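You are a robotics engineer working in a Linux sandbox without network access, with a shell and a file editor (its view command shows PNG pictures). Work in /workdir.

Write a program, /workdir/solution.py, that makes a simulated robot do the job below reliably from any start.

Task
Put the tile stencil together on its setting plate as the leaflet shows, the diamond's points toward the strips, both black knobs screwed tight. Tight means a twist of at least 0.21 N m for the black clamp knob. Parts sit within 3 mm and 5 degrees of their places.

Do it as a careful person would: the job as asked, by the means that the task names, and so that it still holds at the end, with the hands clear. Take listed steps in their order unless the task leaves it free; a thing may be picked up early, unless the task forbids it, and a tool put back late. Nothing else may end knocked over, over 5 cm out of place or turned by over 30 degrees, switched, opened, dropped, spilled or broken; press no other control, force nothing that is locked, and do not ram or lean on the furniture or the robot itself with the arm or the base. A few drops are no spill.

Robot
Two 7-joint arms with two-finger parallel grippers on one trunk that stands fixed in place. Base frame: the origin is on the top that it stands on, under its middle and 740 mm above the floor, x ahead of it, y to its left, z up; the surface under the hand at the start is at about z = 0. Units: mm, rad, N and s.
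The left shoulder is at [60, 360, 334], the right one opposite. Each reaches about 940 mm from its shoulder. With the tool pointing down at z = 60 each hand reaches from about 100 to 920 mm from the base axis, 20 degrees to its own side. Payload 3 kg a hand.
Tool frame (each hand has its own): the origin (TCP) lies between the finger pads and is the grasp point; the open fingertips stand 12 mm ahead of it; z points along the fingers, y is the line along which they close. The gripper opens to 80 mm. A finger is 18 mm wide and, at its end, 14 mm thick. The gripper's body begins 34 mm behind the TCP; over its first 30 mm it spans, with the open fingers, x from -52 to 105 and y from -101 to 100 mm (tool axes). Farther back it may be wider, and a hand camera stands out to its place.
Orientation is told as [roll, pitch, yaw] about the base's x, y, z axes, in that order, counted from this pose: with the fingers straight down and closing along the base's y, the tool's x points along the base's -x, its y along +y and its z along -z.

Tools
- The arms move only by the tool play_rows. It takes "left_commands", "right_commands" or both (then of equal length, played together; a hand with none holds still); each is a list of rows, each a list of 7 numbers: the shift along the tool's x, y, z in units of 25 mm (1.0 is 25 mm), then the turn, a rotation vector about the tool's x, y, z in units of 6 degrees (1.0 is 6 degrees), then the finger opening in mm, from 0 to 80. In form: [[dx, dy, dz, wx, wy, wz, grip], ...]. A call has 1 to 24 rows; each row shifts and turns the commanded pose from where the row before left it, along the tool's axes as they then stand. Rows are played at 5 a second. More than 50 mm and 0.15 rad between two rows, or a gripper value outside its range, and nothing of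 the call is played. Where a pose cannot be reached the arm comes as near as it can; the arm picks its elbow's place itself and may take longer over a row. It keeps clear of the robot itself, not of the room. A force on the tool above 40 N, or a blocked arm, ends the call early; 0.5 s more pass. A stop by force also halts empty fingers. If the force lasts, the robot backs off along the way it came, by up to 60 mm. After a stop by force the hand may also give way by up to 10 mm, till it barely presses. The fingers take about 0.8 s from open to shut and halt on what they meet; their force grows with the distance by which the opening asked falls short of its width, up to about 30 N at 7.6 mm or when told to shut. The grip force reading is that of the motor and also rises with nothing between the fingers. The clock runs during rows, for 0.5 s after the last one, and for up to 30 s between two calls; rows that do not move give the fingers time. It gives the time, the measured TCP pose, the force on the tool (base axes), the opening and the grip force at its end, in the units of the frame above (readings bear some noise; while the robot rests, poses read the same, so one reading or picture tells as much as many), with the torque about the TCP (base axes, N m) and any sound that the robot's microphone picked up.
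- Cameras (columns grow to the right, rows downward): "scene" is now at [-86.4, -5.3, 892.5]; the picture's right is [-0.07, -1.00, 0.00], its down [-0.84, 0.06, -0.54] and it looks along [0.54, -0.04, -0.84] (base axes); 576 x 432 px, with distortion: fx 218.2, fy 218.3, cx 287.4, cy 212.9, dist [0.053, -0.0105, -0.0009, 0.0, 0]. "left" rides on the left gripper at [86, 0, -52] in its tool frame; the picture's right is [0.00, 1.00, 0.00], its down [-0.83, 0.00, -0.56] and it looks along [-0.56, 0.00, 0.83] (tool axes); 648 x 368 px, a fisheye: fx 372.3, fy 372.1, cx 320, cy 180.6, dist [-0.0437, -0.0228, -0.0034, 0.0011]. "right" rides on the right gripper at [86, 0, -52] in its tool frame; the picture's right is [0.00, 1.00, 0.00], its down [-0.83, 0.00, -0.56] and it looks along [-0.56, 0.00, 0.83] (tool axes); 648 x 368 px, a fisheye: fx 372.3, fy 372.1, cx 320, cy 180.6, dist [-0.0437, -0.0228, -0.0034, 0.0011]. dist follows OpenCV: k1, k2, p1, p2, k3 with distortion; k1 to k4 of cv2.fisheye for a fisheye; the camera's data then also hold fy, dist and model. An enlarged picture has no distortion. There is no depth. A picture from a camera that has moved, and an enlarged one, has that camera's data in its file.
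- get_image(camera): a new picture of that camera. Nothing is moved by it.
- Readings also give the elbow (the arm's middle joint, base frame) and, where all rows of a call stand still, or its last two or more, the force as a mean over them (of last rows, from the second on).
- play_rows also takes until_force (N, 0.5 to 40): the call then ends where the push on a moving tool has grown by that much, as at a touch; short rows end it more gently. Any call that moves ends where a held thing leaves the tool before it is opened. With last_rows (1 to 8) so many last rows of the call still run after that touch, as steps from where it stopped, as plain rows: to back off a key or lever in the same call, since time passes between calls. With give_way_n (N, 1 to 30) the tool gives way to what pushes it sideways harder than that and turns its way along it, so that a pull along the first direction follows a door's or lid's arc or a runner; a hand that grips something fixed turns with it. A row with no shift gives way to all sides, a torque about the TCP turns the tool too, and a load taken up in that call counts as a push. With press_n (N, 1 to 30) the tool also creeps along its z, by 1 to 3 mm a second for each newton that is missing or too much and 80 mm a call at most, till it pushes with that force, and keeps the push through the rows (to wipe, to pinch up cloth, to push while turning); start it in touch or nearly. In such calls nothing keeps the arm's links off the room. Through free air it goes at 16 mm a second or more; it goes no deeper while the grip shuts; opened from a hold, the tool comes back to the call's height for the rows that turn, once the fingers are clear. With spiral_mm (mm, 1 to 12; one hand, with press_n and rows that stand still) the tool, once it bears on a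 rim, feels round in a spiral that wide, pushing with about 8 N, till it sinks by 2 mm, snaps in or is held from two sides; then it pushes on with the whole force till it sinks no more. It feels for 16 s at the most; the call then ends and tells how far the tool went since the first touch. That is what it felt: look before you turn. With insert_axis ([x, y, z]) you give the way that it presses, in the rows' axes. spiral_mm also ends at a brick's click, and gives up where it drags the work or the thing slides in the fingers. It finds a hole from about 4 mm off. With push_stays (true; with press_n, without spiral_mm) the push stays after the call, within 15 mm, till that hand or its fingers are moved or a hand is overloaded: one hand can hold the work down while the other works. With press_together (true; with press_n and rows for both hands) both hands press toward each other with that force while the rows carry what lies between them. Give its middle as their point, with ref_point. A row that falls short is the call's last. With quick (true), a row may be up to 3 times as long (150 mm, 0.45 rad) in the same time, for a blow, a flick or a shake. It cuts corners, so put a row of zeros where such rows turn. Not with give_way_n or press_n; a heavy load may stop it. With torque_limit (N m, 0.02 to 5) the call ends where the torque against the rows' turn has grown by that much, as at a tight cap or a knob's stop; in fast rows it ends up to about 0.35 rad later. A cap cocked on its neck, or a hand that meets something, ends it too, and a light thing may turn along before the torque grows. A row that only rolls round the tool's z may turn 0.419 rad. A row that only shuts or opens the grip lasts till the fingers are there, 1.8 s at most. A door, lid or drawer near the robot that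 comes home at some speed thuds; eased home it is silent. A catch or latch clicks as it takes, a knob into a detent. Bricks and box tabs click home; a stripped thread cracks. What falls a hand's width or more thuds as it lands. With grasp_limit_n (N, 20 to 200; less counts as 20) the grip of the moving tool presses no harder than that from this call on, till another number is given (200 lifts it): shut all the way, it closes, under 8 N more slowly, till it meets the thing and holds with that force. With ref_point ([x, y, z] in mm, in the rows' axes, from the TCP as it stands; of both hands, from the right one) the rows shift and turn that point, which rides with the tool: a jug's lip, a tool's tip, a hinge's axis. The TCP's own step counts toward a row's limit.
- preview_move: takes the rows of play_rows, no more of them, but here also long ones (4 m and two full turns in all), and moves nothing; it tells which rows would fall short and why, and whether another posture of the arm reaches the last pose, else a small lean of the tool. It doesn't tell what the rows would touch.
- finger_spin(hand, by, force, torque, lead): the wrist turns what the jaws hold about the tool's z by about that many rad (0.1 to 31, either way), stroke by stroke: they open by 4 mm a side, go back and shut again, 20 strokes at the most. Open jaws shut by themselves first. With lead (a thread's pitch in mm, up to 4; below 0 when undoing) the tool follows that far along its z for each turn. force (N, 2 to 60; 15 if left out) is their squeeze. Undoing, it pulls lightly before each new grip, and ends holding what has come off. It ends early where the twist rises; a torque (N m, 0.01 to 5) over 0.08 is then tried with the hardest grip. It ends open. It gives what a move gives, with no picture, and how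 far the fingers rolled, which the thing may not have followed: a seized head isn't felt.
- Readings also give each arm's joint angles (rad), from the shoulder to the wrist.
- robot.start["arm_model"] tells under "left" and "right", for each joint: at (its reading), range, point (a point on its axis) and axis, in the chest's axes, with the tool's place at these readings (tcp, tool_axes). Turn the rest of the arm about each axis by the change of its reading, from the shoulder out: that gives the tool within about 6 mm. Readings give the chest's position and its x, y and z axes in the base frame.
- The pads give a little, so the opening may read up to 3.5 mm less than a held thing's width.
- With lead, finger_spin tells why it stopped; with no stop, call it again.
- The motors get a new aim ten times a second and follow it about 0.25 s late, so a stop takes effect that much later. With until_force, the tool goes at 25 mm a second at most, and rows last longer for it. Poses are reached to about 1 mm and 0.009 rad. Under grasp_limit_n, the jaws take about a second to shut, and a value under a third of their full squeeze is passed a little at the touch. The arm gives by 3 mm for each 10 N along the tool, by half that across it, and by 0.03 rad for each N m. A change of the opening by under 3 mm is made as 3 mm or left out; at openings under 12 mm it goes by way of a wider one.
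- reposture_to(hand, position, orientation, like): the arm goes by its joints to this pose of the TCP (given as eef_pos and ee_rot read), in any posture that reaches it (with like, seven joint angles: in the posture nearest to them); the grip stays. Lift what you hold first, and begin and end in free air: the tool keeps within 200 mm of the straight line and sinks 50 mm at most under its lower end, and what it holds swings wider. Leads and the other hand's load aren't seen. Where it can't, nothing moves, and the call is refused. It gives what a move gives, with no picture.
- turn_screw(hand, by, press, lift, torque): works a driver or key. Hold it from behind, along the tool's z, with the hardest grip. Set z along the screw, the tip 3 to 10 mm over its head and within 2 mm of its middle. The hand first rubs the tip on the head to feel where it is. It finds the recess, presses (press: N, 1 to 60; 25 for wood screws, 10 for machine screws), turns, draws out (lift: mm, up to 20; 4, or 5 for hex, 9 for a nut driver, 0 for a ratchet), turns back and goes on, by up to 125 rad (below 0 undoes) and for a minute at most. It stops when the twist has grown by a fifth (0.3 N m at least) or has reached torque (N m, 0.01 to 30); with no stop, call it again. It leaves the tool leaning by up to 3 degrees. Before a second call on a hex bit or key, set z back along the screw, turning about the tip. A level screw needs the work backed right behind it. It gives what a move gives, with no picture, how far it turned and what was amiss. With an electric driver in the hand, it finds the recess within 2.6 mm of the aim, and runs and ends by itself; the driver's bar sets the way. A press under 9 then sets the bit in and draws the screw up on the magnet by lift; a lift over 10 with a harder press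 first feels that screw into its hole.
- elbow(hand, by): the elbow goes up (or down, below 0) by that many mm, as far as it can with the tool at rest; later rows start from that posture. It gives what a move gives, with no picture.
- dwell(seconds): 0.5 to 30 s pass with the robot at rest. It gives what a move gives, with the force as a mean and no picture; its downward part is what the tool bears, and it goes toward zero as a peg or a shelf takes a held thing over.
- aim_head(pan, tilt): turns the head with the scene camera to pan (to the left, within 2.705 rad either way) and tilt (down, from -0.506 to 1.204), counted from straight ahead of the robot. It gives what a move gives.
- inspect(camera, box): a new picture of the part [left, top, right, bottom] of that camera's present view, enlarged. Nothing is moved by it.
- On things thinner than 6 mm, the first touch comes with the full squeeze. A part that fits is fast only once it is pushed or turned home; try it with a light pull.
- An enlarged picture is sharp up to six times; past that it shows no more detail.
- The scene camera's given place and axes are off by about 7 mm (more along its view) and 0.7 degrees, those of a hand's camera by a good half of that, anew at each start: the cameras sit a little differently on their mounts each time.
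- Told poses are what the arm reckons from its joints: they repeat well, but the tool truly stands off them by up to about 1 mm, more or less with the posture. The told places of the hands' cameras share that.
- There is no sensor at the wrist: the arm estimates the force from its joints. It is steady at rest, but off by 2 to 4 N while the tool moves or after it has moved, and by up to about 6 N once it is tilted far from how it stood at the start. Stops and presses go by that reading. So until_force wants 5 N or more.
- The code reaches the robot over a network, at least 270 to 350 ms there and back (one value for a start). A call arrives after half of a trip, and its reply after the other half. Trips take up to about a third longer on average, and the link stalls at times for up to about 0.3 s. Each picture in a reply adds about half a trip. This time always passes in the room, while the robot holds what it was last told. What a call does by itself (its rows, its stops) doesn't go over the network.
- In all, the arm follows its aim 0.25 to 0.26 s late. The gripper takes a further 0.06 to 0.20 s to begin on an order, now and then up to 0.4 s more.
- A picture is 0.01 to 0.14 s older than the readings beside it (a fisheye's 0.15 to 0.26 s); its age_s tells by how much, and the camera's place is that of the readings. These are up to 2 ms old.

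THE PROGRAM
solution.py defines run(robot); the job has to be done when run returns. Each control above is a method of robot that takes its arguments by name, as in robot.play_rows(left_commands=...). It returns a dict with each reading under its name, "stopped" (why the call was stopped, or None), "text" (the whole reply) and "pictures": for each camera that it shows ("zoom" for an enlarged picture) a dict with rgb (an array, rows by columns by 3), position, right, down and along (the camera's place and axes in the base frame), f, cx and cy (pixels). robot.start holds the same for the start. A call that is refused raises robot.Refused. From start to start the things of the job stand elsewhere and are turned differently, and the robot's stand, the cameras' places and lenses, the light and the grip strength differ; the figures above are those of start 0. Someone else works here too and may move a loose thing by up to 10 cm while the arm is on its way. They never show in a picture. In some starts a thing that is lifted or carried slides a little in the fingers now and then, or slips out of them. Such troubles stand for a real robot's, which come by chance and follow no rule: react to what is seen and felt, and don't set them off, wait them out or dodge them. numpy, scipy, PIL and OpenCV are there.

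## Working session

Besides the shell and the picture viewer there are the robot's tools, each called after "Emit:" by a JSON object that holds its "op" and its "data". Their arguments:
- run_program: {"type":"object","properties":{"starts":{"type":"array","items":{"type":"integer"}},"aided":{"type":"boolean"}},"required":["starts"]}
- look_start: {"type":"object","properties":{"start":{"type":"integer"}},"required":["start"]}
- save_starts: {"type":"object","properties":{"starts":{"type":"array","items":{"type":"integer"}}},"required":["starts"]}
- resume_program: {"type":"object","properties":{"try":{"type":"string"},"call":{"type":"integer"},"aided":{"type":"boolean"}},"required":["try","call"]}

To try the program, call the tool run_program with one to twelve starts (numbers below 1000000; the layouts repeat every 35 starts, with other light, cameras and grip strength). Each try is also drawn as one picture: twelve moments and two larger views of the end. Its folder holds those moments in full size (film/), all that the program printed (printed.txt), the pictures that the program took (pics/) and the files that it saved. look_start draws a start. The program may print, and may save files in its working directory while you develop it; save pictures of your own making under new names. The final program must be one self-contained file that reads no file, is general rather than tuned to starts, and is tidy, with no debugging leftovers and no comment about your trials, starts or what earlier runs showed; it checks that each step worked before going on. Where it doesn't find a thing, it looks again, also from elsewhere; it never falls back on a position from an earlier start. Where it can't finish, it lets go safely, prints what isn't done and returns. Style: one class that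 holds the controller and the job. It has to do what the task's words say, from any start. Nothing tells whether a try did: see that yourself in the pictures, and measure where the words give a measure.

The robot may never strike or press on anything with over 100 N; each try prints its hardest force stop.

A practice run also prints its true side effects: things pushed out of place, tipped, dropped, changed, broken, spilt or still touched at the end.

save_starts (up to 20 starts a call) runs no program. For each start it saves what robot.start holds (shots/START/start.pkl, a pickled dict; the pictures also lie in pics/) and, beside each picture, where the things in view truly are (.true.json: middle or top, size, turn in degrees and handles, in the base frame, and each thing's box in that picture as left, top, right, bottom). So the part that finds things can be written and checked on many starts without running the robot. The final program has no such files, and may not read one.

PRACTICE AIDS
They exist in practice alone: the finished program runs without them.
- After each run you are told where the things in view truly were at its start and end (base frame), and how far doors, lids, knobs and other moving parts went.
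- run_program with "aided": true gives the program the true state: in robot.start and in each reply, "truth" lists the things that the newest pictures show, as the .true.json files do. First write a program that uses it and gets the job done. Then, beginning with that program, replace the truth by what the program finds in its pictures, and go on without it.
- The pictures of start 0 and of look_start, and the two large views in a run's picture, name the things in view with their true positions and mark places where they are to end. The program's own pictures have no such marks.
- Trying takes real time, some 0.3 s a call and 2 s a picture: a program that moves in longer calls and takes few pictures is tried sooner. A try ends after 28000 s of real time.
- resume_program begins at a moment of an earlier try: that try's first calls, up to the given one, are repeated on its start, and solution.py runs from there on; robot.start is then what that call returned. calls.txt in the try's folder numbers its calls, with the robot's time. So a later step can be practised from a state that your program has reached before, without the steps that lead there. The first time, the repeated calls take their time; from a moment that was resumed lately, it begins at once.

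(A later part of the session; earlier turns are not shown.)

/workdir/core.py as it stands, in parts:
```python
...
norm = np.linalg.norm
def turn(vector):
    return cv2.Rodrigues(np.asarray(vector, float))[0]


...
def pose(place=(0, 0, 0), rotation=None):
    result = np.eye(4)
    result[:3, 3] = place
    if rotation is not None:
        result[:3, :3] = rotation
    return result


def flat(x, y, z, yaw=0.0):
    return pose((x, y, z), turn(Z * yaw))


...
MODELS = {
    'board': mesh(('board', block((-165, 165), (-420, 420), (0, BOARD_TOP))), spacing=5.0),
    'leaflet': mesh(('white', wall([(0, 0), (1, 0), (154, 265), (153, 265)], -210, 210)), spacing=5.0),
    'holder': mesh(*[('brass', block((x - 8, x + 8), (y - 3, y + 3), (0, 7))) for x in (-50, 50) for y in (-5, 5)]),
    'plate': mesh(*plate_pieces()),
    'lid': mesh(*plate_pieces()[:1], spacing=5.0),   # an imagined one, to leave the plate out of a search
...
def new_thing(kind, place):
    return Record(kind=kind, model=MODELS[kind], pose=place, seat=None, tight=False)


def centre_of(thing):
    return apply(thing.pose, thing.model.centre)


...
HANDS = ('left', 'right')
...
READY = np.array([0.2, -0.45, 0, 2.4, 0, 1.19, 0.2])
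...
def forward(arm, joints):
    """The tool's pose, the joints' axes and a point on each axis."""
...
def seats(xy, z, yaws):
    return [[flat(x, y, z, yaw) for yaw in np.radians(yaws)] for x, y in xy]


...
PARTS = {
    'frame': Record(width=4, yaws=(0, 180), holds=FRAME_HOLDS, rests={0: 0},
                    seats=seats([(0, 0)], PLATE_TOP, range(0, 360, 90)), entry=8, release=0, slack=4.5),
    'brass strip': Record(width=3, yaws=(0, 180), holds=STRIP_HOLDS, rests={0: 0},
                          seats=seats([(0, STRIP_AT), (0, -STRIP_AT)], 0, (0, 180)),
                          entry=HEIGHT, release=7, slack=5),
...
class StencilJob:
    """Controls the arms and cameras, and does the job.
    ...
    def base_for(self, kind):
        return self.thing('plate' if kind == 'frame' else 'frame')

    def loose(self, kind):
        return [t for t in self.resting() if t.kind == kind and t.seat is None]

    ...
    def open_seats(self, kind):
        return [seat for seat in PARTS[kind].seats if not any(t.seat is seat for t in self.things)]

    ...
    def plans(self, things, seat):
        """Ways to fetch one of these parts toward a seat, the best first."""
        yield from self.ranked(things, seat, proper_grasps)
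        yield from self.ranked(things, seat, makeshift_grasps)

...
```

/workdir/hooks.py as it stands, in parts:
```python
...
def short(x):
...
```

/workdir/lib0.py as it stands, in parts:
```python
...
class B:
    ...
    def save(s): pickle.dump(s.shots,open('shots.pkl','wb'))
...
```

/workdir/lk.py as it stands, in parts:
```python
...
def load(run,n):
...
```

Emit:
{"op": "run_program", "data": {"starts": [25,26,27,28,29,30,31,32,33,34]}}

```text
start 25: the program ran to its end; ended at 1209 s after 480 calls; force stops 1, the hardest at 40 N; side effects: none; picture: runs/042_start25/film.png
truly, at the start (base frame, mm): setting plate middle [353.0, 150.0, 19.0], turned -90.0 degrees; stencil frame middle [448.0, -192.0, 31.0], turned 87.0 degrees; brass strip middle [248.0, 415.0, 23.0], turned -90.0 degrees; copper strip middle [303.0, 415.0, 23.0], turned -90.0 degrees; brass strip middle [413.0, 415.0, 23.0], turned -90.0 degrees; copper strip middle [358.0, 415.0, 23.0], turned -90.0 degrees; brass ring middle [303.0, -20.0, 23.0], turned -90.0 degrees; brass ring middle [304.0, -120.0, 23.0], turned 15.0 degrees; brass ring middle [131.0, 29.0, 11.0], turned -90.0 degrees; brass ring middle [160.0, -34.0, 11.0], turned 12.0 degrees; copper diamond middle [215.0, -168.0, 23.0], turned 87.0 degrees; stencil handle middle [478.0, 415.0, 37.0], turned -90.0 degrees; black clamp knob middle [173.0, -224.0, 13.0], turned -87.0 degrees; black clamp knob middle [233.0, -268.0, 22.0], turned -173.0 degrees; stencil leaflet middle [635.0, 150.0, 133.0], turned -90.0 degrees; stencil ware board middle [353.0, 150.0, 10.0], turned -90.0 degrees
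truly, at the end (base frame, mm): setting plate middle [353.0, 151.0, 19.0], turned -90.0 degrees; stencil frame middle [352.0, 151.0, 37.0], turned 90.0 degrees; brass strip middle [377.0, 151.0, 29.0], turned 90.0 degrees; copper strip middle [353.0, 127.0, 29.0], turned 180.0 degrees; brass strip middle [329.0, 151.0, 29.0], turned -90.0 degrees; copper strip middle [353.0, 175.0, 29.0], turned 0.0 degrees; brass ring middle [402.0, 199.0, 29.0], turned -48.0 degrees; brass ring middle [306.0, 199.0, 29.0], turned 15.0 degrees; brass ring middle [401.0, 102.0, 29.0], turned 61.0 degrees; brass ring middle [305.0, 103.0, 29.0], turned -159.0 degrees; copper diamond middle [353.0, 151.0, 29.0], turned -45.0 degrees; stencil handle middle [352.0, 151.0, 65.0], turned -90.0 degrees; black clamp knob middle [352.0, 63.0, 53.0], turned 174.0 degrees; black clamp knob middle [353.0, 239.0, 53.0], turned 89.0 degrees

start 26: the program ran to its end; ended at 1386 s after 335 calls; force stops 0; side effects: none; picture: runs/042_start26/film.png
truly, at the start (base frame, mm): setting plate middle [363.0, 139.0, 19.0], turned -179.0 degrees; stencil frame middle [419.0, -192.0, 31.0], turned -14.0 degrees; copper strip middle [253.0, 415.0, 23.0], turned -90.0 degrees; brass strip middle [363.0, 415.0, 23.0], turned -90.0 degrees; copper strip middle [308.0, 415.0, 23.0], turned -90.0 degrees; brass ring middle [151.0, -123.0, 23.0], turned 120.0 degrees; brass ring middle [230.0, -105.0, 23.0], turned 118.0 degrees; brass ring middle [187.0, 30.0, 23.0], turned -173.0 degrees; brass ring middle [111.0, -50.0, 11.0], turned -28.0 degrees; copper diamond middle [220.0, -261.0, 23.0], turned 105.0 degrees; stencil handle middle [428.0, 415.0, 37.0], turned -90.0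 degrees; black clamp knob middle [155.0, -228.0, 22.0], turned -18.0 degrees; black clamp knob middle [98.0, -204.0, 10.0], turned 58.0 degrees; stencil leaflet middle [592.0, 159.0, 133.0], turned -92.0 degrees; stencil ware board middle [303.0, 150.0, 10.0], turned -90.0 degrees
truly, at the end (base frame, mm): setting plate middle [363.0, 139.0, 19.0], turned -179.0 degrees; stencil frame middle [363.0, 139.0, 37.0], turned 91.0 degrees; brass strip middle [198.0, 415.0, 23.0], turned -90.0 degrees; copper strip middle [253.0, 415.0, 23.0], turned -90.0 degrees; brass strip middle [339.0, 139.0, 29.0], turned -89.0 degrees; copper strip middle [308.0, 415.0, 23.0], turned -90.0 degrees; brass ring middle [151.0, -123.0, 23.0], turned 120.0 degrees; brass ring middle [230.0, -105.0, 23.0], turned 118.0 degrees; brass ring middle [187.0, 30.0, 23.0], turned -173.0 degrees; brass ring middle [111.0, -50.0, 11.0], turned -28.0 degrees; copper diamond middle [220.0, -261.0, 23.0], turned 104.0 degrees; stencil handle middle [428.0, 415.0, 37.0], turned -90.0 degrees; black clamp knob middle [155.0, -228.0, 22.0], turned -18.0 degrees; black clamp knob middle [98.0, -204.0, 10.0], turned 58.0 degrees
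Setback: found no way to take the brass strip
Setback: found no way to take the brass strip
Setback: found no way to take the brass strip
Setback: found no way to take the brass strip
Setback: found no way to take the brass strip
Setback: found no way to take the brass strip
Setback: found no way to take the brass strip
Setback: found no way to take the brass strip
Setback: found no way to take the brass strip
Setback: found no way to take the brass strip
Setback: found no way to take the brass strip
Setback: found no way to take the brass strip
Setback: found no way to take the brass strip
Setback: found no way to take the brass strip
Setback: found no way to take the brass strip
Setback: found no way to take the brass strip
Setback: found no way to take the brass strip
Setback: found no way to take the brass strip
Setback: found no way to take the brass strip
Not done: 1 x brass strip
Not done: 2 x copper strip
Not done: 4 x ring
Not done: 1 x diamond
Not done: 1 x handle
Not done: 2 x knob

start 27: the program ran to its end; ended at 1130 s after 461 calls; force stops 0; side effects: none; picture: runs/042_start27/film.png
truly, at the start (base frame, mm): setting plate middle [374.0, 102.0, 19.0], turned -177.0 degrees; stencil frame middle [432.0, -190.0, 31.0], turned 87.0 degrees; brass strip middle [248.0, 365.0, 23.0], turned -90.0 degrees; copper strip middle [303.0, 365.0, 23.0], turned -90.0 degrees; brass strip middle [413.0, 365.0, 23.0], turned -90.0 degrees; copper strip middle [358.0, 365.0, 23.0], turned -90.0 degrees; brass ring middle [246.0, -141.0, 23.0], turned 55.0 degrees; brass ring middle [164.0, -134.0, 11.0], turned 83.0 degrees; brass ring middle [291.0, -62.0, 23.0], turned -130.0 degrees; brass ring middle [165.0, -57.0, 11.0], turned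 24.0 degrees; copper diamond middle [314.0, -158.0, 23.0], turned -125.0 degrees; stencil handle middle [489.0, 436.0, 37.0], turned 92.0 degrees; black clamp knob middle [316.0, -234.0, 22.0], turned 99.0 degrees; black clamp knob middle [216.0, -246.0, 22.0], turned 20.0 degrees; stencil leaflet middle [635.0, 100.0, 133.0], turned -90.0 degrees; stencil ware board middle [353.0, 100.0, 10.0], turned -90.0 degrees
truly, at the end (base frame, mm): setting plate middle [374.0, 102.0, 19.0], turned -177.0 degrees; stencil frame middle [374.0, 102.0, 37.0], turned 93.0 degrees; brass strip middle [398.0, 103.0, 29.0], turned -87.0 degrees; copper strip middle [375.0, 78.0, 29.0], turned -177.0 degrees; brass strip middle [350.0, 100.0, 29.0], turned -87.0 degrees; copper strip middle [372.0, 126.0, 29.0], turned 3.0 degrees; brass ring middle [328.0, 51.0, 29.0], turned 27.0 degrees; brass ring middle [424.0, 56.0, 29.0], turned -88.0 degrees; brass ring middle [323.0, 147.0, 29.0], turned -123.0 degrees; brass ring middle [419.0, 152.0, 29.0], turned 29.0 degrees; copper diamond middle [373.0, 102.0, 29.0], turned -132.0 degrees; stencil handle middle [374.0, 101.0, 65.0], turned 93.0 degrees; black clamp knob middle [370.0, 190.0, 53.0], turned 81.0 degrees; black clamp knob middle [378.0, 14.0, 53.0], turned 108.0 degrees

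start 28: the program ran to its end; ended at 1378 s after 493 calls; force stops 0; side effects: none; picture: runs/042_start28/film.png
truly, at the start (base frame, mm): setting plate middle [395.0, 110.0, 19.0], turned 89.0 degrees; stencil frame middle [484.0, -300.0, 31.0], turned 84.0 degrees; brass strip middle [248.0, 315.0, 23.0], turned -90.0 degrees; copper strip middle [303.0, 315.0, 23.0], turned -90.0 degrees; brass strip middle [413.0, 315.0, 23.0], turned -90.0 degrees; copper strip middle [358.0, 315.0, 23.0], turned -90.0 degrees; brass ring middle [303.0, -199.0, 23.0], turned -48.0 degrees; brass ring middle [146.0, -210.0, 11.0], turned -75.0 degrees; brass ring middle [239.0, -97.0, 23.0], turned 25.0 degrees; brass ring middle [231.0, -192.0, 23.0], turned -90.0 degrees; copper diamond middle [171.0, -337.0, 11.0], turned -87.0 degrees; stencil handle middle [555.0, 324.0, 34.0], turned -18.0 degrees; black clamp knob middle [201.0, -282.0, 22.0], turned -141.0 degrees; black clamp knob middle [322.0, -290.0, 22.0], turned 172.0 degrees; stencil leaflet middle [635.0, 50.0, 133.0], turned -90.0 degrees; stencil ware board middle [353.0, 50.0, 10.0], turned -90.0 degrees
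truly, at the end (base frame, mm): setting plate middle [395.0, 110.0, 19.0], turned 89.0 degrees; stencil frame middle [395.0, 111.0, 37.0], turned 89.0 degrees; brass strip middle [420.0, 110.0, 29.0], turned -91.0 degrees; copper strip middle [396.0, 87.0, 29.0], turned -1.0 degrees; brass strip middle [372.0, 111.0, 29.0], turned -91.0 degrees; copper strip middle [396.0, 135.0, 29.0], turned -1.0 degrees; brass ring middle [444.0, 158.0, 29.0], turned -76.0 degrees; brass ring middle [443.0, 62.0, 29.0], turned -67.0 degrees; brass ring middle [347.0, 160.0, 29.0], turned -164.0 degrees; brass ring middle [347.0, 63.0, 29.0], turned -104.0 degrees; copper diamond middle [171.0, -337.0, 11.0], turned -87.0 degrees; stencil handle middle [555.0, 324.0, 34.0], turned -18.0 degrees; black clamp knob middle [201.0, -282.0, 22.0], turned -141.0 degrees; black clamp knob middle [322.0, -290.0, 22.0], turned 172.0 degrees
Setback: found no way to take the diamond
Setback: found no way to take the diamond
Setback: found no way to take the diamond
Setback: found no way to take the diamond
Setback: found no way to take the diamond
Setback: found no way to take the diamond
Setback: found no way to take the diamond
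Setback: found no way to take the diamond
Setback: found no way to take the diamond
Setback: found no way to take the diamond
Setback: found no way to take the diamond
Setback: found no way to take the diamond
Setback: found no way to take the diamond
Setback: found no way to take the diamond
Setback: found no way to take the diamond
Setback: found no way to take the diamond
Not done: 1 x diamond
Not done: 1 x handle
Not done: 2 x knob

start 29: the program ran to its end; ended at 1133 s after 474 calls; force stops 0; side effects: none; picture: runs/042_start29/film.png
truly, at the start (base frame, mm): setting plate middle [380.0, 178.0, 19.0], turned -77.0 degrees; stencil frame middle [438.0, -234.0, 31.0], turned -92.0 degrees; brass strip middle [248.0, 415.0, 23.0], turned -90.0 degrees; copper strip middle [303.0, 415.0, 23.0], turned -90.0 degrees; brass strip middle [413.0, 415.0, 23.0], turned -90.0 degrees; copper strip middle [358.0, 415.0, 23.0], turned -90.0 degrees; brass ring middle [299.0, 8.0, 23.0], turned -96.0 degrees; brass ring middle [294.0, -84.0, 23.0], turned 85.0 degrees; brass ring middle [173.0, 14.0, 18.0], turned 59.0 degrees; brass ring middle [171.0, -89.0, 18.0], turned -39.0 degrees; copper diamond middle [228.0, -186.0, 23.0], turned -86.0 degrees; stencil handle middle [478.0, 415.0, 37.0], turned -90.0 degrees; black clamp knob middle [148.0, -219.0, 10.0], turned 129.0 degrees; black clamp knob middle [183.0, -290.0, 10.0], turned 167.0 degrees; stencil leaflet middle [635.0, 150.0, 133.0], turned -90.0 degrees; stencil ware board middle [353.0, 150.0, 10.0], turned -90.0 degrees
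truly, at the end (base frame, mm): setting plate middle [380.0, 178.0, 19.0], turned -77.0 degrees; stencil frame middle [380.0, 178.0, 37.0], turned -77.0 degrees; brass strip middle [356.0, 173.0, 29.0], turned 103.0 degrees; copper strip middle [374.0, 202.0, 29.0], turned -167.0 degrees; brass strip middle [403.0, 184.0, 29.0], turned -77.0 degrees; copper strip middle [385.0, 155.0, 29.0], turned 13.0 degrees; brass ring middle [343.0, 120.0, 29.0], turned -118.0 degrees; brass ring middle [437.0, 142.0, 29.0], turned 66.0 degrees; brass ring middle [322.0, 214.0, 29.0], turned 40.0 degrees; brass ring middle [416.0, 236.0, 29.0], turned -24.0 degrees; copper diamond middle [380.0, 178.0, 29.0], turned 148.0 degrees; stencil handle middle [379.0, 178.0, 65.0], turned 103.0 degrees; black clamp knob middle [360.0, 264.0, 53.0], turned -130.0 degrees; black clamp knob middle [399.0, 92.0, 53.0], turned -73.0 degrees
Setback: the left arm did not get through: stopped in row 5 (left hand): the held thing left the tool; the commanded pose is now the measured one

start 30: the program ran to its end; ended at 2868 s after 1483 calls; force stops 3, the hardest at 54 N; side effects: none; picture: runs/042_start30/film.png
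truly, at the start (base frame, mm): setting plate middle [329.0, 169.0, 19.0], turned -108.0 degrees; stencil frame middle [487.0, -194.0, 31.0], turned 138.0 degrees; brass strip middle [248.0, 415.0, 23.0], turned -90.0 degrees; copper strip middle [303.0, 415.0, 23.0], turned -90.0 degrees; brass strip middle [413.0, 415.0, 23.0], turned -90.0 degrees; copper strip middle [358.0, 415.0, 23.0], turned -90.0 degrees; brass ring middle [303.0, -20.0, 23.0], turned -90.0 degrees; brass ring middle [239.0, -119.0, 23.0], turned -134.0 degrees; brass ring middle [152.0, -93.0, 11.0], turned -47.0 degrees; brass ring middle [178.0, -10.0, 19.0], turned 16.0 degrees; copper diamond middle [164.0, -275.0, 11.0], turned 127.0 degrees; stencil handle middle [478.0, 415.0, 37.0], turned -90.0 degrees; black clamp knob middle [224.0, -280.0, 11.0], turned -168.0 degrees; black clamp knob middle [171.0, -198.0, 10.0], turned 100.0 degrees; stencil leaflet middle [635.0, 150.0, 133.0], turned -90.0 degrees; stencil ware board middle [353.0, 150.0, 10.0], turned -90.0 degrees
truly, at the end (base frame, mm): setting plate middle [307.0, -32.0, 19.0], turned -145.0 degrees; stencil frame middle [547.0, -277.0, 29.0], turned 166.0 degrees; brass strip middle [541.0, -300.0, 19.0], turned -14.0 degrees; copper strip middle [522.0, -270.0, 24.0], turned 76.0 degrees; brass strip middle [550.0, -252.0, 22.0], turned 167.0 degrees; copper strip middle [569.0, -282.0, 21.0], turned -104.0 degrees; brass ring middle [325.0, 1.0, 29.0], turned 49.0 degrees; brass ring middle [440.0, -112.0, 23.0], turned -174.0 degrees; brass ring middle [383.0, -46.0, 29.0], turned -71.0 degrees; brass ring middle [321.0, 43.0, 29.0], turned -11.0 degrees; copper diamond middle [352.0, -25.0, 29.0], turned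 147.0 degrees; stencil handle middle [549.0, -281.0, 58.0], turned 166.0 degrees; black clamp knob middle [354.0, 181.0, 22.0], turned 146.0 degrees; black clamp knob middle [633.0, -301.0, 42.0], turned -24.0 degrees
Setback: the fingers missed the ring
Setback: the fingers met something on the way to the ring
Setback: the knob did not go home
Setback: the right arm did not get through: stopped in row 12 (right hand): the force on the tool passed its limit at 40 N (the readings are from after the stop); the commanded pose is now the measured one
Setback: the right arm did not get through: stopped in row 4 (right hand): the force on the tool passed its limit at 54 N (the readings are from after the stop); the commanded pose is now the measured one
Setback: the right arm did not get through: stopped in row 4 (right hand): the force on the tool passed its limit at 54 N (the readings are from after the stop); the commanded pose is now the measured one
Setback: found no way to look at the knob
Setback: the knob would not go in
Setback: the knob would not go in
Setback: the knob would not go in
Setback: the knob would not go in
Setback: the knob would not go in
Setback: the knob would not go in
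Setback: the knob would not go in
Setback: the knob would not go in
Setback: the knob would not go in
Setback: the knob would not go in
Setback: the knob would not go in
Setback: the knob would not go in
Setback: the knob would not go in
Setback: the knob would not go in
Setback: the knob would not go in
Setback: the knob would not go in
Setback: the knob would not go in
Setback: the knob would not go in
Not done: 2 x knob

start 31: the program ran to its end; ended at 1273 s after 513 calls; force stops 0; side effects: none; picture: runs/042_start31/film.png
truly, at the start (base frame, mm): setting plate middle [367.0, 168.0, 19.0], turned 87.0 degrees; stencil frame middle [445.0, -193.0, 31.0], turned -3.0 degrees; brass strip middle [248.0, 415.0, 23.0], turned -90.0 degrees; copper strip middle [303.0, 415.0, 23.0], turned -90.0 degrees; brass strip middle [413.0, 415.0, 23.0], turned -90.0 degrees; copper strip middle [358.0, 415.0, 23.0], turned -90.0 degrees; brass ring middle [303.0, -20.0, 23.0], turned -90.0 degrees; brass ring middle [303.0, -92.0, 23.0], turned -90.0 degrees; brass ring middle [166.0, -2.0, 17.0], turned -177.0 degrees; brass ring middle [200.0, -108.0, 23.0], turned -18.0 degrees; copper diamond middle [181.0, -274.0, 17.0], turned -62.0 degrees; stencil handle middle [478.0, 415.0, 37.0], turned -90.0 degrees; black clamp knob middle [170.0, -180.0, 10.0], turned -49.0 degrees; black clamp knob middle [277.0, -285.0, 13.0], turned 118.0 degrees; stencil leaflet middle [635.0, 150.0, 133.0], turned -90.0 degrees; stencil ware board middle [353.0, 150.0, 10.0], turned -90.0 degrees
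truly, at the end (base frame, mm): setting plate middle [367.0, 168.0, 19.0], turned 87.0 degrees; stencil frame middle [367.0, 168.0, 37.0], turned 86.0 degrees; brass strip middle [391.0, 167.0, 29.0], turned 86.0 degrees; copper strip middle [366.0, 144.0, 29.0], turned 176.0 degrees; brass strip middle [343.0, 170.0, 29.0], turned -94.0 degrees; copper strip middle [369.0, 192.0, 29.0], turned -4.0 degrees; brass ring middle [322.0, 220.0, 29.0], turned -164.0 degrees; brass ring middle [418.0, 214.0, 29.0], turned -92.0 degrees; brass ring middle [316.0, 124.0, 29.0], turned 134.0 degrees; brass ring middle [412.0, 117.0, 29.0], turned -60.0 degrees; copper diamond middle [367.0, 169.0, 29.0], turned -50.0 degrees; stencil handle middle [367.0, 169.0, 65.0], turned -94.0 degrees; black clamp knob middle [373.0, 256.0, 53.0], turned -83.0 degrees; black clamp knob middle [361.0, 81.0, 53.0], turned 130.0 degrees

start 32: the program ran to its end; ended at 1437 s after 509 calls; force stops 0; side effects: none; picture: runs/042_start32/film.png
truly, at the start (base frame, mm): setting plate middle [396.0, -50.0, 19.0], turned 179.0 degrees; stencil frame middle [451.0, -378.0, 31.0], turned -165.0 degrees; brass strip middle [248.0, 265.0, 23.0], turned -90.0 degrees; copper strip middle [303.0, 265.0, 23.0], turned -90.0 degrees; brass strip middle [413.0, 265.0, 23.0], turned -90.0 degrees; copper strip middle [358.0, 265.0, 23.0], turned -90.0 degrees; brass ring middle [162.0, -130.0, 11.0], turned -170.0 degrees; brass ring middle [154.0, -267.0, 11.0], turned -21.0 degrees; brass ring middle [231.0, -170.0, 23.0], turned -90.0 degrees; brass ring middle [249.0, -255.0, 23.0], turned -95.0 degrees; stencil handle middle [478.0, 265.0, 37.0], turned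 -90.0 degrees; black clamp knob middle [315.0, -236.0, 22.0], turned 120.0 degrees; stencil leaflet middle [639.0, 30.0, 133.0], turned -92.0 degrees; stencil ware board middle [353.0, 0.0, 10.0], turned -90.0 degrees
truly, at the end (base frame, mm): setting plate middle [396.0, -50.0, 19.0], turned 179.0 degrees; stencil frame middle [396.0, -49.0, 37.0], turned -91.0 degrees; brass strip middle [420.0, -50.0, 29.0], turned -91.0 degrees; copper strip middle [395.0, -74.0, 29.0], turned -1.0 degrees; brass strip middle [372.0, -49.0, 29.0], turned -91.0 degrees; copper strip middle [396.0, -25.0, 29.0], turned -1.0 degrees; brass ring middle [444.0, -2.0, 29.0], turned -152.0 degrees; brass ring middle [444.0, -99.0, 29.0], turned 88.0 degrees; brass ring middle [348.0, 0.0, 29.0], turned -177.0 degrees; brass ring middle [346.0, -97.0, 29.0], turned 16.0 degrees; copper diamond middle [164.0, -389.0, 15.0], turned 102.0 degrees; stencil handle middle [478.0, 265.0, 37.0], turned -90.0 degrees; black clamp knob middle [315.0, -236.0, 22.0], turned 120.0 degrees; black clamp knob middle [190.0, -430.0, 11.0], turned -6.0 degrees
Setback: the left arm did not get through: stopped in row 19 (left hand): the arm was blocked (arm near the other arm); the commanded pose is now the measured one
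Setback: found no way to take the diamond
Setback: found no way to take the diamond
Setback: found no way to take the diamond
Setback: found no way to take the diamond
Setback: found no way to take the diamond
Setback: found no way to take the diamond
Setback: found no way to take the diamond
Setback: found no way to take the diamond
Setback: found no way to take the diamond
Setback: found no way to take the diamond
Setback: found no way to take the diamond
Setback: found no way to take the diamond
Setback: found no way to take the diamond
Setback: found no way to take the diamond
Setback: found no way to take the diamond
Not done: 1 x diamond
Not done: 1 x handle
Not done: 2 x knob

start 33: the program ran to its end; ended at 1399 s after 364 calls; force stops 0; side effects: none; picture: runs/042_start33/film.png
truly, at the start (base frame, mm): setting plate middle [314.0, 204.0, 19.0], turned -178.0 degrees; stencil frame middle [460.0, -168.0, 31.0], turned -172.0 degrees; brass strip middle [198.0, 415.0, 23.0], turned -90.0 degrees; copper strip middle [253.0, 415.0, 23.0], turned -90.0 degrees; brass strip middle [363.0, 415.0, 23.0], turned -90.0 degrees; copper strip middle [308.0, 415.0, 23.0], turned -90.0 degrees; brass ring middle [253.0, -20.0, 23.0], turned -90.0 degrees; brass ring middle [112.0, 1.0, 11.0], turned 163.0 degrees; brass ring middle [243.0, -92.0, 23.0], turned -54.0 degrees; brass ring middle [111.0, -74.0, 11.0], turned 88.0 degrees; copper diamond middle [119.0, -129.0, 16.0], turned -170.0 degrees; stencil handle middle [516.0, 399.0, 33.0], turned 174.0 degrees; black clamp knob middle [188.0, -284.0, 10.0], turned -20.0 degrees; black clamp knob middle [118.0, -183.0, 10.0], turned 61.0 degrees; stencil leaflet middle [585.0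, 150.0, 133.0], turned -90.0 degrees; stencil ware board middle [303.0, 150.0, 10.0], turned -90.0 degrees
truly, at the end (base frame, mm): setting plate middle [314.0, 204.0, 19.0], turned -178.0 degrees; stencil frame middle [314.0, 203.0, 37.0], turned 92.0 degrees; brass strip middle [198.0, 415.0, 23.0], turned -90.0 degrees; copper strip middle [253.0, 415.0, 23.0], turned -90.0 degrees; brass strip middle [338.0, 204.0, 29.0], turned -88.0 degrees; copper strip middle [308.0, 415.0, 23.0], turned -90.0 degrees; brass ring middle [253.0, -20.0, 23.0], turned -90.0 degrees; brass ring middle [112.0, 1.0, 11.0], turned 163.0 degrees; brass ring middle [243.0, -92.0, 23.0], turned -54.0 degrees; brass ring middle [111.0, -74.0, 11.0], turned 88.0 degrees; copper diamond middle [119.0, -129.0, 16.0], turned -170.0 degrees; stencil handle middle [516.0, 399.0, 33.0], turned 174.0 degrees; black clamp knob middle [188.0, -284.0, 10.0], turned -20.0 degrees; black clamp knob middle [118.0, -183.0, 10.0], turned 61.0 degrees
Setback: the fingers met something on the way to the frame
Setback: the fingers met something on the way to the frame
Setback: found no way to take the brass strip
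Setback: found no way to take the brass strip
Setback: found no way to take the brass strip
Setback: found no way to take the brass strip
Setback: found no way to take the brass strip
Setback: found no way to take the brass strip
Setback: found no way to take the brass strip
Setback: found no way to take the brass strip
Setback: found no way to take the brass strip
Setback: found no way to take the brass strip
Setback: found no way to take the brass strip
Setback: found no way to take the brass strip
Setback: found no way to take the brass strip
Setback: found no way to take the brass strip
Setback: found no way to take the brass strip
Setback: found no way to take the brass strip
Setback: found no way to take the brass strip
Setback: found no way to take the brass strip
Setback: found no way to take the brass strip
Not done: 1 x brass strip
Not done: 2 x copper strip
Not done: 4 x ring
Not done: 1 x diamond
Not done: 1 x handle
Not done: 2 x knob

start 34: the program ran to its end; ended at 1111 s after 459 calls; force stops 0; side effects: none; picture: runs/042_start34/film.png
truly, at the start (base frame, mm): setting plate middle [373.0, 174.0, 19.0], turned 155.0 degrees; stencil frame middle [484.0, -178.0, 31.0], turned 172.0 degrees; brass strip middle [248.0, 415.0, 23.0], turned -90.0 degrees; copper strip middle [303.0, 415.0, 23.0], turned -90.0 degrees; brass strip middle [413.0, 415.0, 23.0], turned -90.0 degrees; copper strip middle [358.0, 415.0, 23.0], turned -90.0 degrees; brass ring middle [234.0, -26.0, 23.0], turned -160.0 degrees; brass ring middle [303.0, -92.0, 23.0], turned -90.0 degrees; brass ring middle [142.0, -6.0, 11.0], turned 92.0 degrees; brass ring middle [231.0, -92.0, 23.0], turned -90.0 degrees; copper diamond middle [246.0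, -219.0, 23.0], turned 68.0 degrees; stencil handle middle [533.0, 472.0, 35.0], turned 41.0 degrees; black clamp knob middle [178.0, -185.0, 11.0], turned 174.0 degrees; black clamp knob middle [165.0, -272.0, 10.0], turned 69.0 degrees; stencil leaflet middle [639.0, 142.0, 133.0], turned -90.0 degrees; stencil ware board middle [353.0, 150.0, 10.0], turned -90.0 degrees
truly, at the end (base frame, mm): setting plate middle [373.0, 174.0, 19.0], turned 155.0 degrees; stencil frame middle [373.0, 174.0, 37.0], turned -115.0 degrees; brass strip middle [394.0, 164.0, 29.0], turned 65.0 degrees; copper strip middle [363.0, 152.0, 29.0], turned 155.0 degrees; brass strip middle [351.0, 184.0, 29.0], turned -115.0 degrees; copper strip middle [383.0, 196.0, 29.0], turned -25.0 degrees; brass ring middle [309.0, 151.0, 29.0], turned -159.0 degrees; brass ring middle [350.0, 238.0, 29.0], turned -44.0 degrees; brass ring middle [397.0, 110.0, 29.0], turned -76.0 degrees; brass ring middle [437.0, 198.0, 29.0], turned -44.0 degrees; copper diamond middle [373.0, 174.0, 29.0], turned 20.0 degrees; stencil handle middle [373.0, 174.0, 65.0], turned 65.0 degrees; black clamp knob middle [411.0, 253.0, 53.0], turned -98.0 degrees; black clamp knob middle [335.0, 95.0, 53.0], turned -140.0 degrees
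Setback: the fingers missed the knob
```

```bash
cd /workdir; python3 - <<'EOF'
from PIL import Image
import glob
ims=[]
for s in (26,28,32,33):
    f=sorted(glob.glob(f'runs/042_start{s}/pics/*zoom*.png'))
    print(s,len(f),f[-3:])
    ims.append(Image.open(f[-1] if s in (28,32) else f[-3]).convert('RGB').resize((800,600)))
o=Image.new('RGB',(1600,1200))
for i,m in enumerate(ims): o.paste(m,(i%2*800,i//2*600))
o.save('v/a.png')
EOF
grep -n finger_spin runs/042_start30/calls.txt | head -12; python3 -c "
import pickle;st=pickle.load(open('shots/0/start.pkl','rb'));print(st['arm_model']['left']['range'],st['arm_model']['left']['point'],st['arm_model']['left']['tcp'])"
```

```text
26 30 ['runs/042_start26/pics/376_zoom.png', 'runs/042_start26/pics/377_zoom.png', 'runs/042_start26/pics/378_zoom.png']
28 27 ['runs/042_start28/pics/547_zoom.png', 'runs/042_start28/pics/548_zoom.png', 'runs/042_start28/pics/549_zoom.png']
32 27 ['runs/042_start32/pics/564_zoom.png', 'runs/042_start32/pics/565_zoom.png', 'runs/042_start32/pics/566_zoom.png']
33 33 ['runs/042_start33/pics/405_zoom.png', 'runs/042_start33/pics/406_zoom.png', 'runs/042_start33/pics/407_zoom.png']
437:437 835.1 s finger_spin
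438:438 897.4 s finger_spin
439:439 963.1 s finger_spin
459:459 1020.6 s finger_spin
486:486 1105.2 s finger_spin
[[-2.86234, 2.86234], [-1.72788, 1.72788], [-2.86234, 2.86234], [0.10472, 3.03687], [-2.86234, 2.86234], [-0.57596, 3.12414], [-3.64774, 2.07694]] [[60.0, 360.0, 0.0], [60.0, 360.0, 0.0], [-50.4, 360.3, 296.1], [26.9, 357.7, 324.9], [387.5, 348.7, 169.5], [387.5, 348.7, 169.5], [475.4, 346.8, 62.4]] [475.3, 346.8, -37.6]
```

View /workdir/v/a.png

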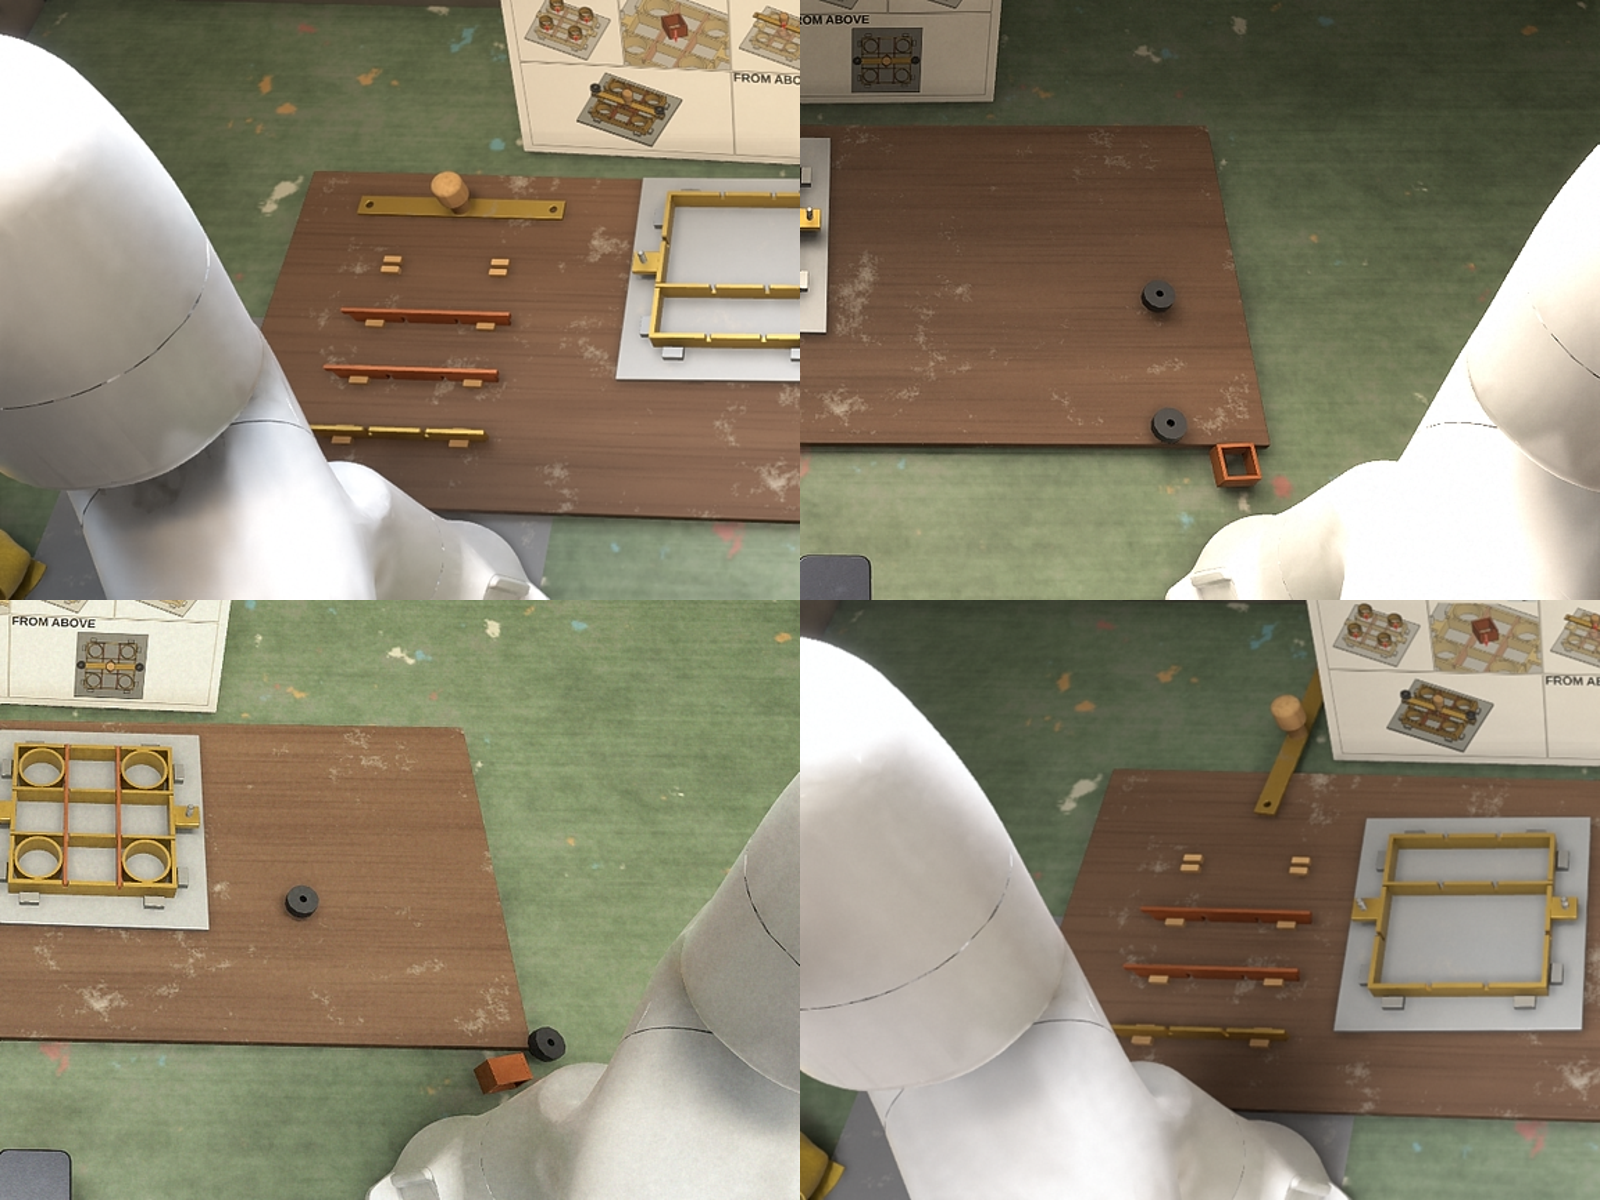

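```bash
cd /workdir; cat > hard.py <<'EOF'
from t15 import *
R=np.radians
def scene(s):
    st=pickle.load(open('shots/0/start.pkl','rb'));j=StencilJob(Record(start=st))
    for h in HANDS: j.arms[h].parked=True;j.arms[h].at=forward(j.arms[h],READY)[0];j.state[h+'_joint angles']=READY
    def add(k,x,y,z,yaw=0,tilt=0,seat=False):
        m=MODELS[k];p=pose((0,0,0),turn(Z*R(yaw))@turn(X*R(tilt)));p[:3,3]=np.array((x,y,z))-p[:3,:3]@m.centre
        t=new_thing(k,p);j.things.append(t)
        if seat: t.seat=j.open_seats(k)[0]
        return t
    def fill(kinds):
        for k in kinds:
            for seat in list(j.open_seats(k)):
                t=new_thing(k,j.base_for(k).pose@seat[0]);t.seat=seat;j.things.append(t)
    def holders(x0,y):
        for i in range(4): j.things.append(new_thing('holder',flat(x0+55*i,y,12,R(90))))
    if s in (26,33):
        add('board',303,150,6);add('plate',*((363,139,19,1) if s==26 else (314,204,19,2)));fill(['frame']);holders(198,415)
        j.things.append(new_thing('leaflet',flat(495,150,0)))
        add('brass strip',198,415,23,90);add('copper strip',253,415,23,90);add('copper strip',308,415,23,90)
        if s==26:
            add('handle',428,415,37,90)
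            for p in ((151,-123,23),(230,-105,23),(187,30,23),(111,-50,11)): add('ring',*p)
            add('diamond',220,-261,23,105);add('knob',155,-228,21.5);add('knob',98,-204,9.5)
        else:
            add('handle',516,399,31,174)
            for p in ((253,-20,23),(112,1,11),(243,-92,23),(111,-74,11)): add('ring',*p)
            add('diamond',119,-129,15.5,-170,90);add('knob',188,-284,21.5);add('knob',118,-183,9.5)
    if s==28:
        add('board',353,50,6);add('plate',395,110,19,-1);fill(['frame','brass strip','copper strip','ring']);holders(248,315)
        add('diamond',171,-337,11,3);add('knob',201,-282,21.5);add('knob',322,-290,21.5)
    if s==32:
        add('board',353,0,6);add('plate',396,-50,19,-1);fill(['frame','brass strip','copper strip','ring']);holders(248,265)
        add('diamond',164,-389,15.5,102,90);add('knob',190,-433,9.5);add('knob',315,-236,21.5)
    return j
if __name__=='__main__':
  for s in map(int,sys.argv[1:]):
    j=scene(s)
    for kind in PARTS:
        for th in j.loose(kind):
            if norm(centre_of(th)[:2])>500 and 'strip' not in kind: continue
            t=time.time();p=next(j.plans([th],PARTS[kind].seats[-1]),None)
            print(s,short(th),short(p)[-95:] if p else None,round(time.time()-t,1),flush=True)
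        if kind!='knob': j.things=[t for t in j.things if t.kind!=kind or t.seat]
EOF
export OMP_NUM_THREADS=1 OPENBLAS_NUM_THREADS=1; (timeout 200 python3 hard.py 26 28 > h1.txt &  timeout 200 python3 hard.py 33 32 > h2.txt; wait); cat h1.txt h2.txt | cut -c1-200; python3 - <<'EOF'
from PIL import Image
import glob,json
f=sorted(glob.glob('/workdir/runs/042_start30/pics/*.png'))
g=[x for x in f if 430<=int(x.split('/')[-1][:3] if x.split('/')[-1][3]=='_' else 9999)<=560]
print([x.split('/')[-1] for x in g])
EOF
sed -n '428,500p' runs/042_start30/calls.txt | tr '\n' ';'
```

```text
26 brass strip(198.0,415.0,12.0 y90.0 t0.0) 415.0,12.0 y90.0 t0.0) tool(198.0,469.6,36.5 y-90.0 t142.5) grasp(54.6,0.0,24.5 y180.0 t142.5)] 0.5
26 copper strip(253.0,415.0,12.0 y90.0 t0.0) ,415.0,12.0 y90.0 t0.0) tool(253.0,416.4,34.4 y-90.0 t142.5) grasp(1.4,0.0,22.4 y180.0 t142.5)] 0.4
26 copper strip(308.0,415.0,12.0 y90.0 t0.0) 415.0,12.0 y90.0 t0.0) tool(308.0,409.2,32.2 y-90.0 t165.0) grasp(-5.8,0.0,20.2 y180.0 t165.0)] 0.5
26 ring(151.0,-123.0,12.0 y0.0 t0.0) 0,-123.0,12.0 y0.0 t0.0) tool(151.0,-123.0,37.0 y15.0 t180.0) grasp(0.0,0.0,25.0 y15.0 t180.0)] 2.7
26 ring(230.0,-105.0,12.0 y0.0 t0.0) 0,-105.0,12.0 y0.0 t0.0) tool(230.0,-105.0,37.0 y15.0 t180.0) grasp(0.0,0.0,25.0 y15.0 t180.0)] 4.4
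26 ring(187.0,30.0,12.0 y0.0 t0.0) 7.0,30.0,12.0 y0.0 t0.0) tool(187.0,30.0,37.0 y180.0 t180.0) grasp(0.0,0.0,25.0 y180.0 t180.0)] 4.7
26 ring(111.0,-50.0,0.0 y0.0 t0.0) .0,-50.0,0.0 y0.0 t0.0) tool(111.0,-50.0,25.0 y-15.0 t180.0) grasp(0.0,0.0,25.0 y-15.0 t180.0)] 2.3
26 diamond(220.0,-261.0,12.0 y105.0 t0.0) 261.0,12.0 y105.0 t0.0) tool(220.0,-261.0,37.0 y15.0 t180.0) grasp(0.0,0.0,25.0 y-90.0 t180.0)] 0.1
26 knob(155.0,-228.0,12.0 y0.0 t0.0) 0,-228.0,12.0 y0.0 t0.0) tool(155.0,-228.0,31.5 y60.0 t180.0) grasp(0.0,0.0,19.5 y60.0 t180.0)] 4.9
26 knob(98.0,-204.0,0.0 y0.0 t0.0) 8.0,-204.0,0.0 y0.0 t0.0) tool(98.0,-204.0,19.5 y75.0 t180.0) grasp(0.0,0.0,19.5 y75.0 t180.0)] 4.1
28 diamond(171.0,-337.0,0.0 y3.0 t0.0) None 2.7
28 knob(201.0,-282.0,12.0 y0.0 t0.0) 0,-282.0,12.0 y0.0 t0.0) tool(201.0,-282.0,31.5 y30.0 t180.0) grasp(0.0,0.0,19.5 y30.0 t180.0)] 5.5
28 knob(322.0,-290.0,12.0 y0.0 t0.0) 0,-290.0,12.0 y0.0 t0.0) tool(322.0,-290.0,31.5 y30.0 t180.0) grasp(0.0,0.0,19.5 y30.0 t180.0)] 14.6
33 brass strip(198.0,415.0,12.0 y90.0 t0.0) 415.0,12.0 y90.0 t0.0) tool(198.0,469.6,36.5 y-90.0 t142.5) grasp(54.6,0.0,24.5 y180.0 t142.5)] 0.5
33 copper strip(253.0,415.0,12.0 y90.0 t0.0) ,415.0,12.0 y90.0 t0.0) tool(253.0,416.4,34.4 y-90.0 t142.5) grasp(1.4,0.0,22.4 y180.0 t142.5)] 0.4
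33 copper strip(308.0,415.0,12.0 y90.0 t0.0) 415.0,12.0 y90.0 t0.0) tool(308.0,409.2,32.2 y-90.0 t165.0) grasp(-5.8,0.0,20.2 y180.0 t165.0)] 0.3
33 ring(253.0,-20.0,12.0 y0.0 t0.0) -20.0,12.0 y0.0 t0.0) tool(253.0,-20.0,37.0 y-150.0 t180.0) grasp(0.0,0.0,25.0 y-150.0 t180.0)] 4.8
33 ring(112.0,1.0,0.0 y0.0 t0.0) ng(112.0,1.0,0.0 y0.0 t0.0) tool(112.0,1.0,25.0 y-0.0 t180.0) grasp(0.0,0.0,25.0 y-0.0 t180.0)] 3.7
33 ring(243.0,-92.0,12.0 y0.0 t0.0) -92.0,12.0 y0.0 t0.0) tool(243.0,-92.0,37.0 y-120.0 t180.0) grasp(0.0,0.0,25.0 y-120.0 t180.0)] 6.1
33 ring(111.0,-74.0,0.0 y0.0 t0.0) 0,-74.0,0.0 y0.0 t0.0) tool(110.2,-73.5,24.9 y-30.0 t172.5) grasp(-0.8,0.5,24.9 y-30.0 t172.5)] 3.9
33 diamond(120.9,-139.8,15.5 y-170.0 t90.0) 8,15.5 y-170.0 t90.0) tool(117.9,-123.0,31.0 y100.0 t165.0) grasp(0.0,15.5,17.1 y-90.0 t105.0)] 3.1
33 knob(188.0,-284.0,12.0 y0.0 t0.0) 0,-284.0,12.0 y0.0 t0.0) tool(190.6,-282.5,30.7 y30.0 t150.0) grasp(2.6,1.5,18.7 y30.0 t150.0)] 3.4
33 knob(118.0,-183.0,0.0 y0.0 t0.0) 183.0,0.0 y0.0 t0.0) tool(119.5,-182.6,19.3 y-165.0 t165.0) grasp(1.5,0.4,19.3 y-165.0 t165.0)] 6.2
32 diamond(153.2,-391.3,15.5 y102.0 t90.0) None 4.0
32 knob(190.0,-433.0,0.0 y0.0 t0.0) -433.0,0.0 y0.0 t0.0) tool(191.6,-438.8,21.0 y105.0 t135.0) grasp(1.6,-5.8,21.0 y105.0 t135.0)] 3.9
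32 knob(315.0,-236.0,12.0 y0.0 t0.0) 0,-236.0,12.0 y0.0 t0.0) tool(315.0,-236.0,31.5 y30.0 t180.0) grasp(0.0,0.0,19.5 y30.0 t180.0)] 2.0
['431_left.png', '437_left.png', '440_left.png', '443_left.png', '450_left.png', '454_left.png', '456_left.png', '462_left.png', '465_left.png', '474_left.png', '481_left.png', '483_left.png', '495_left.png', '498_left.png', '523_left.png', '526_left.png', '551_left.png', '555_left.png']
428 759.6 s play_rows;429 760.4 s preview_move;430 764.2 s play_rows;431 764.5 s preview_move;432 766.2 s play_rows;433 766.5 s get_image;434 768.6 s play_rows;435 768.9 s get_image;436 771.1 s play_rows;437 835.1 s finger_spin;438 897.4 s finger_spin;439 963.1 s finger_spin;440 964.5 s play_rows;441 966.4 s play_rows;442 966.7 s preview_move;443 970.1 s play_rows;444 970.5 s get_image;445 971.1 s preview_move;446 975.5 s play_rows;447 975.9 s get_image;448 976.5 s preview_move;449 980.6 s play_rows;450 982.9 s reposture_to;451 986.2 s reposture_to;452 989.4 s reposture_to;453 992.1 s reposture_to;454 992.5 s preview_move;455 998.1 s play_rows;456 1001.0 s play_rows;457 1002.3 s elbow;458 1005.2 s play_rows;459 1020.6 s finger_spin;460 1022.0 s play_rows;461 1024.1 s play_rows;462 1024.4 s preview_move;463 1030.2 s play_rows;464 1032.7 s play_rows;465 1035.6 s reposture_to;466 1038.9 s reposture_to;467 1042.2 s reposture_to;468 1045.1 s reposture_to;469 1045.4 s preview_move;470 1048.2 s play_rows;471 1048.6 s get_image;472 1049.2 s preview_move;473 1053.7 s play_rows;474 1054.0 s get_image;475 1054.6 s preview_move;476 1058.7 s play_rows;477 1061.5 s reposture_to;478 1064.7 s reposture_to;479 1068.0 s reposture_to;480 1070.7 s reposture_to;481 1071.1 s preview_move;482 1076.7 s play_rows;483 1079.6 s play_rows;484 1080.8 s elbow;485 1083.7 s play_rows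;486 1105.2 s finger_spin;487 1107.0 s play_rows;488 1108.8 s play_rows;489 1109.2 s preview_move;490 1114.8 s play_rows;491 1116.0 s play_rows;492 1119.1 s reposture_to;493 1122.4 s reposture_to;494 1125.6 s reposture_to;495 1128.4 s reposture_to;496 1128.7 s preview_move;497 1131.5 s play_rows;498 1131.9 s get_image;499 1132.5 s preview_move;500 1137.0 s play_rows;
```

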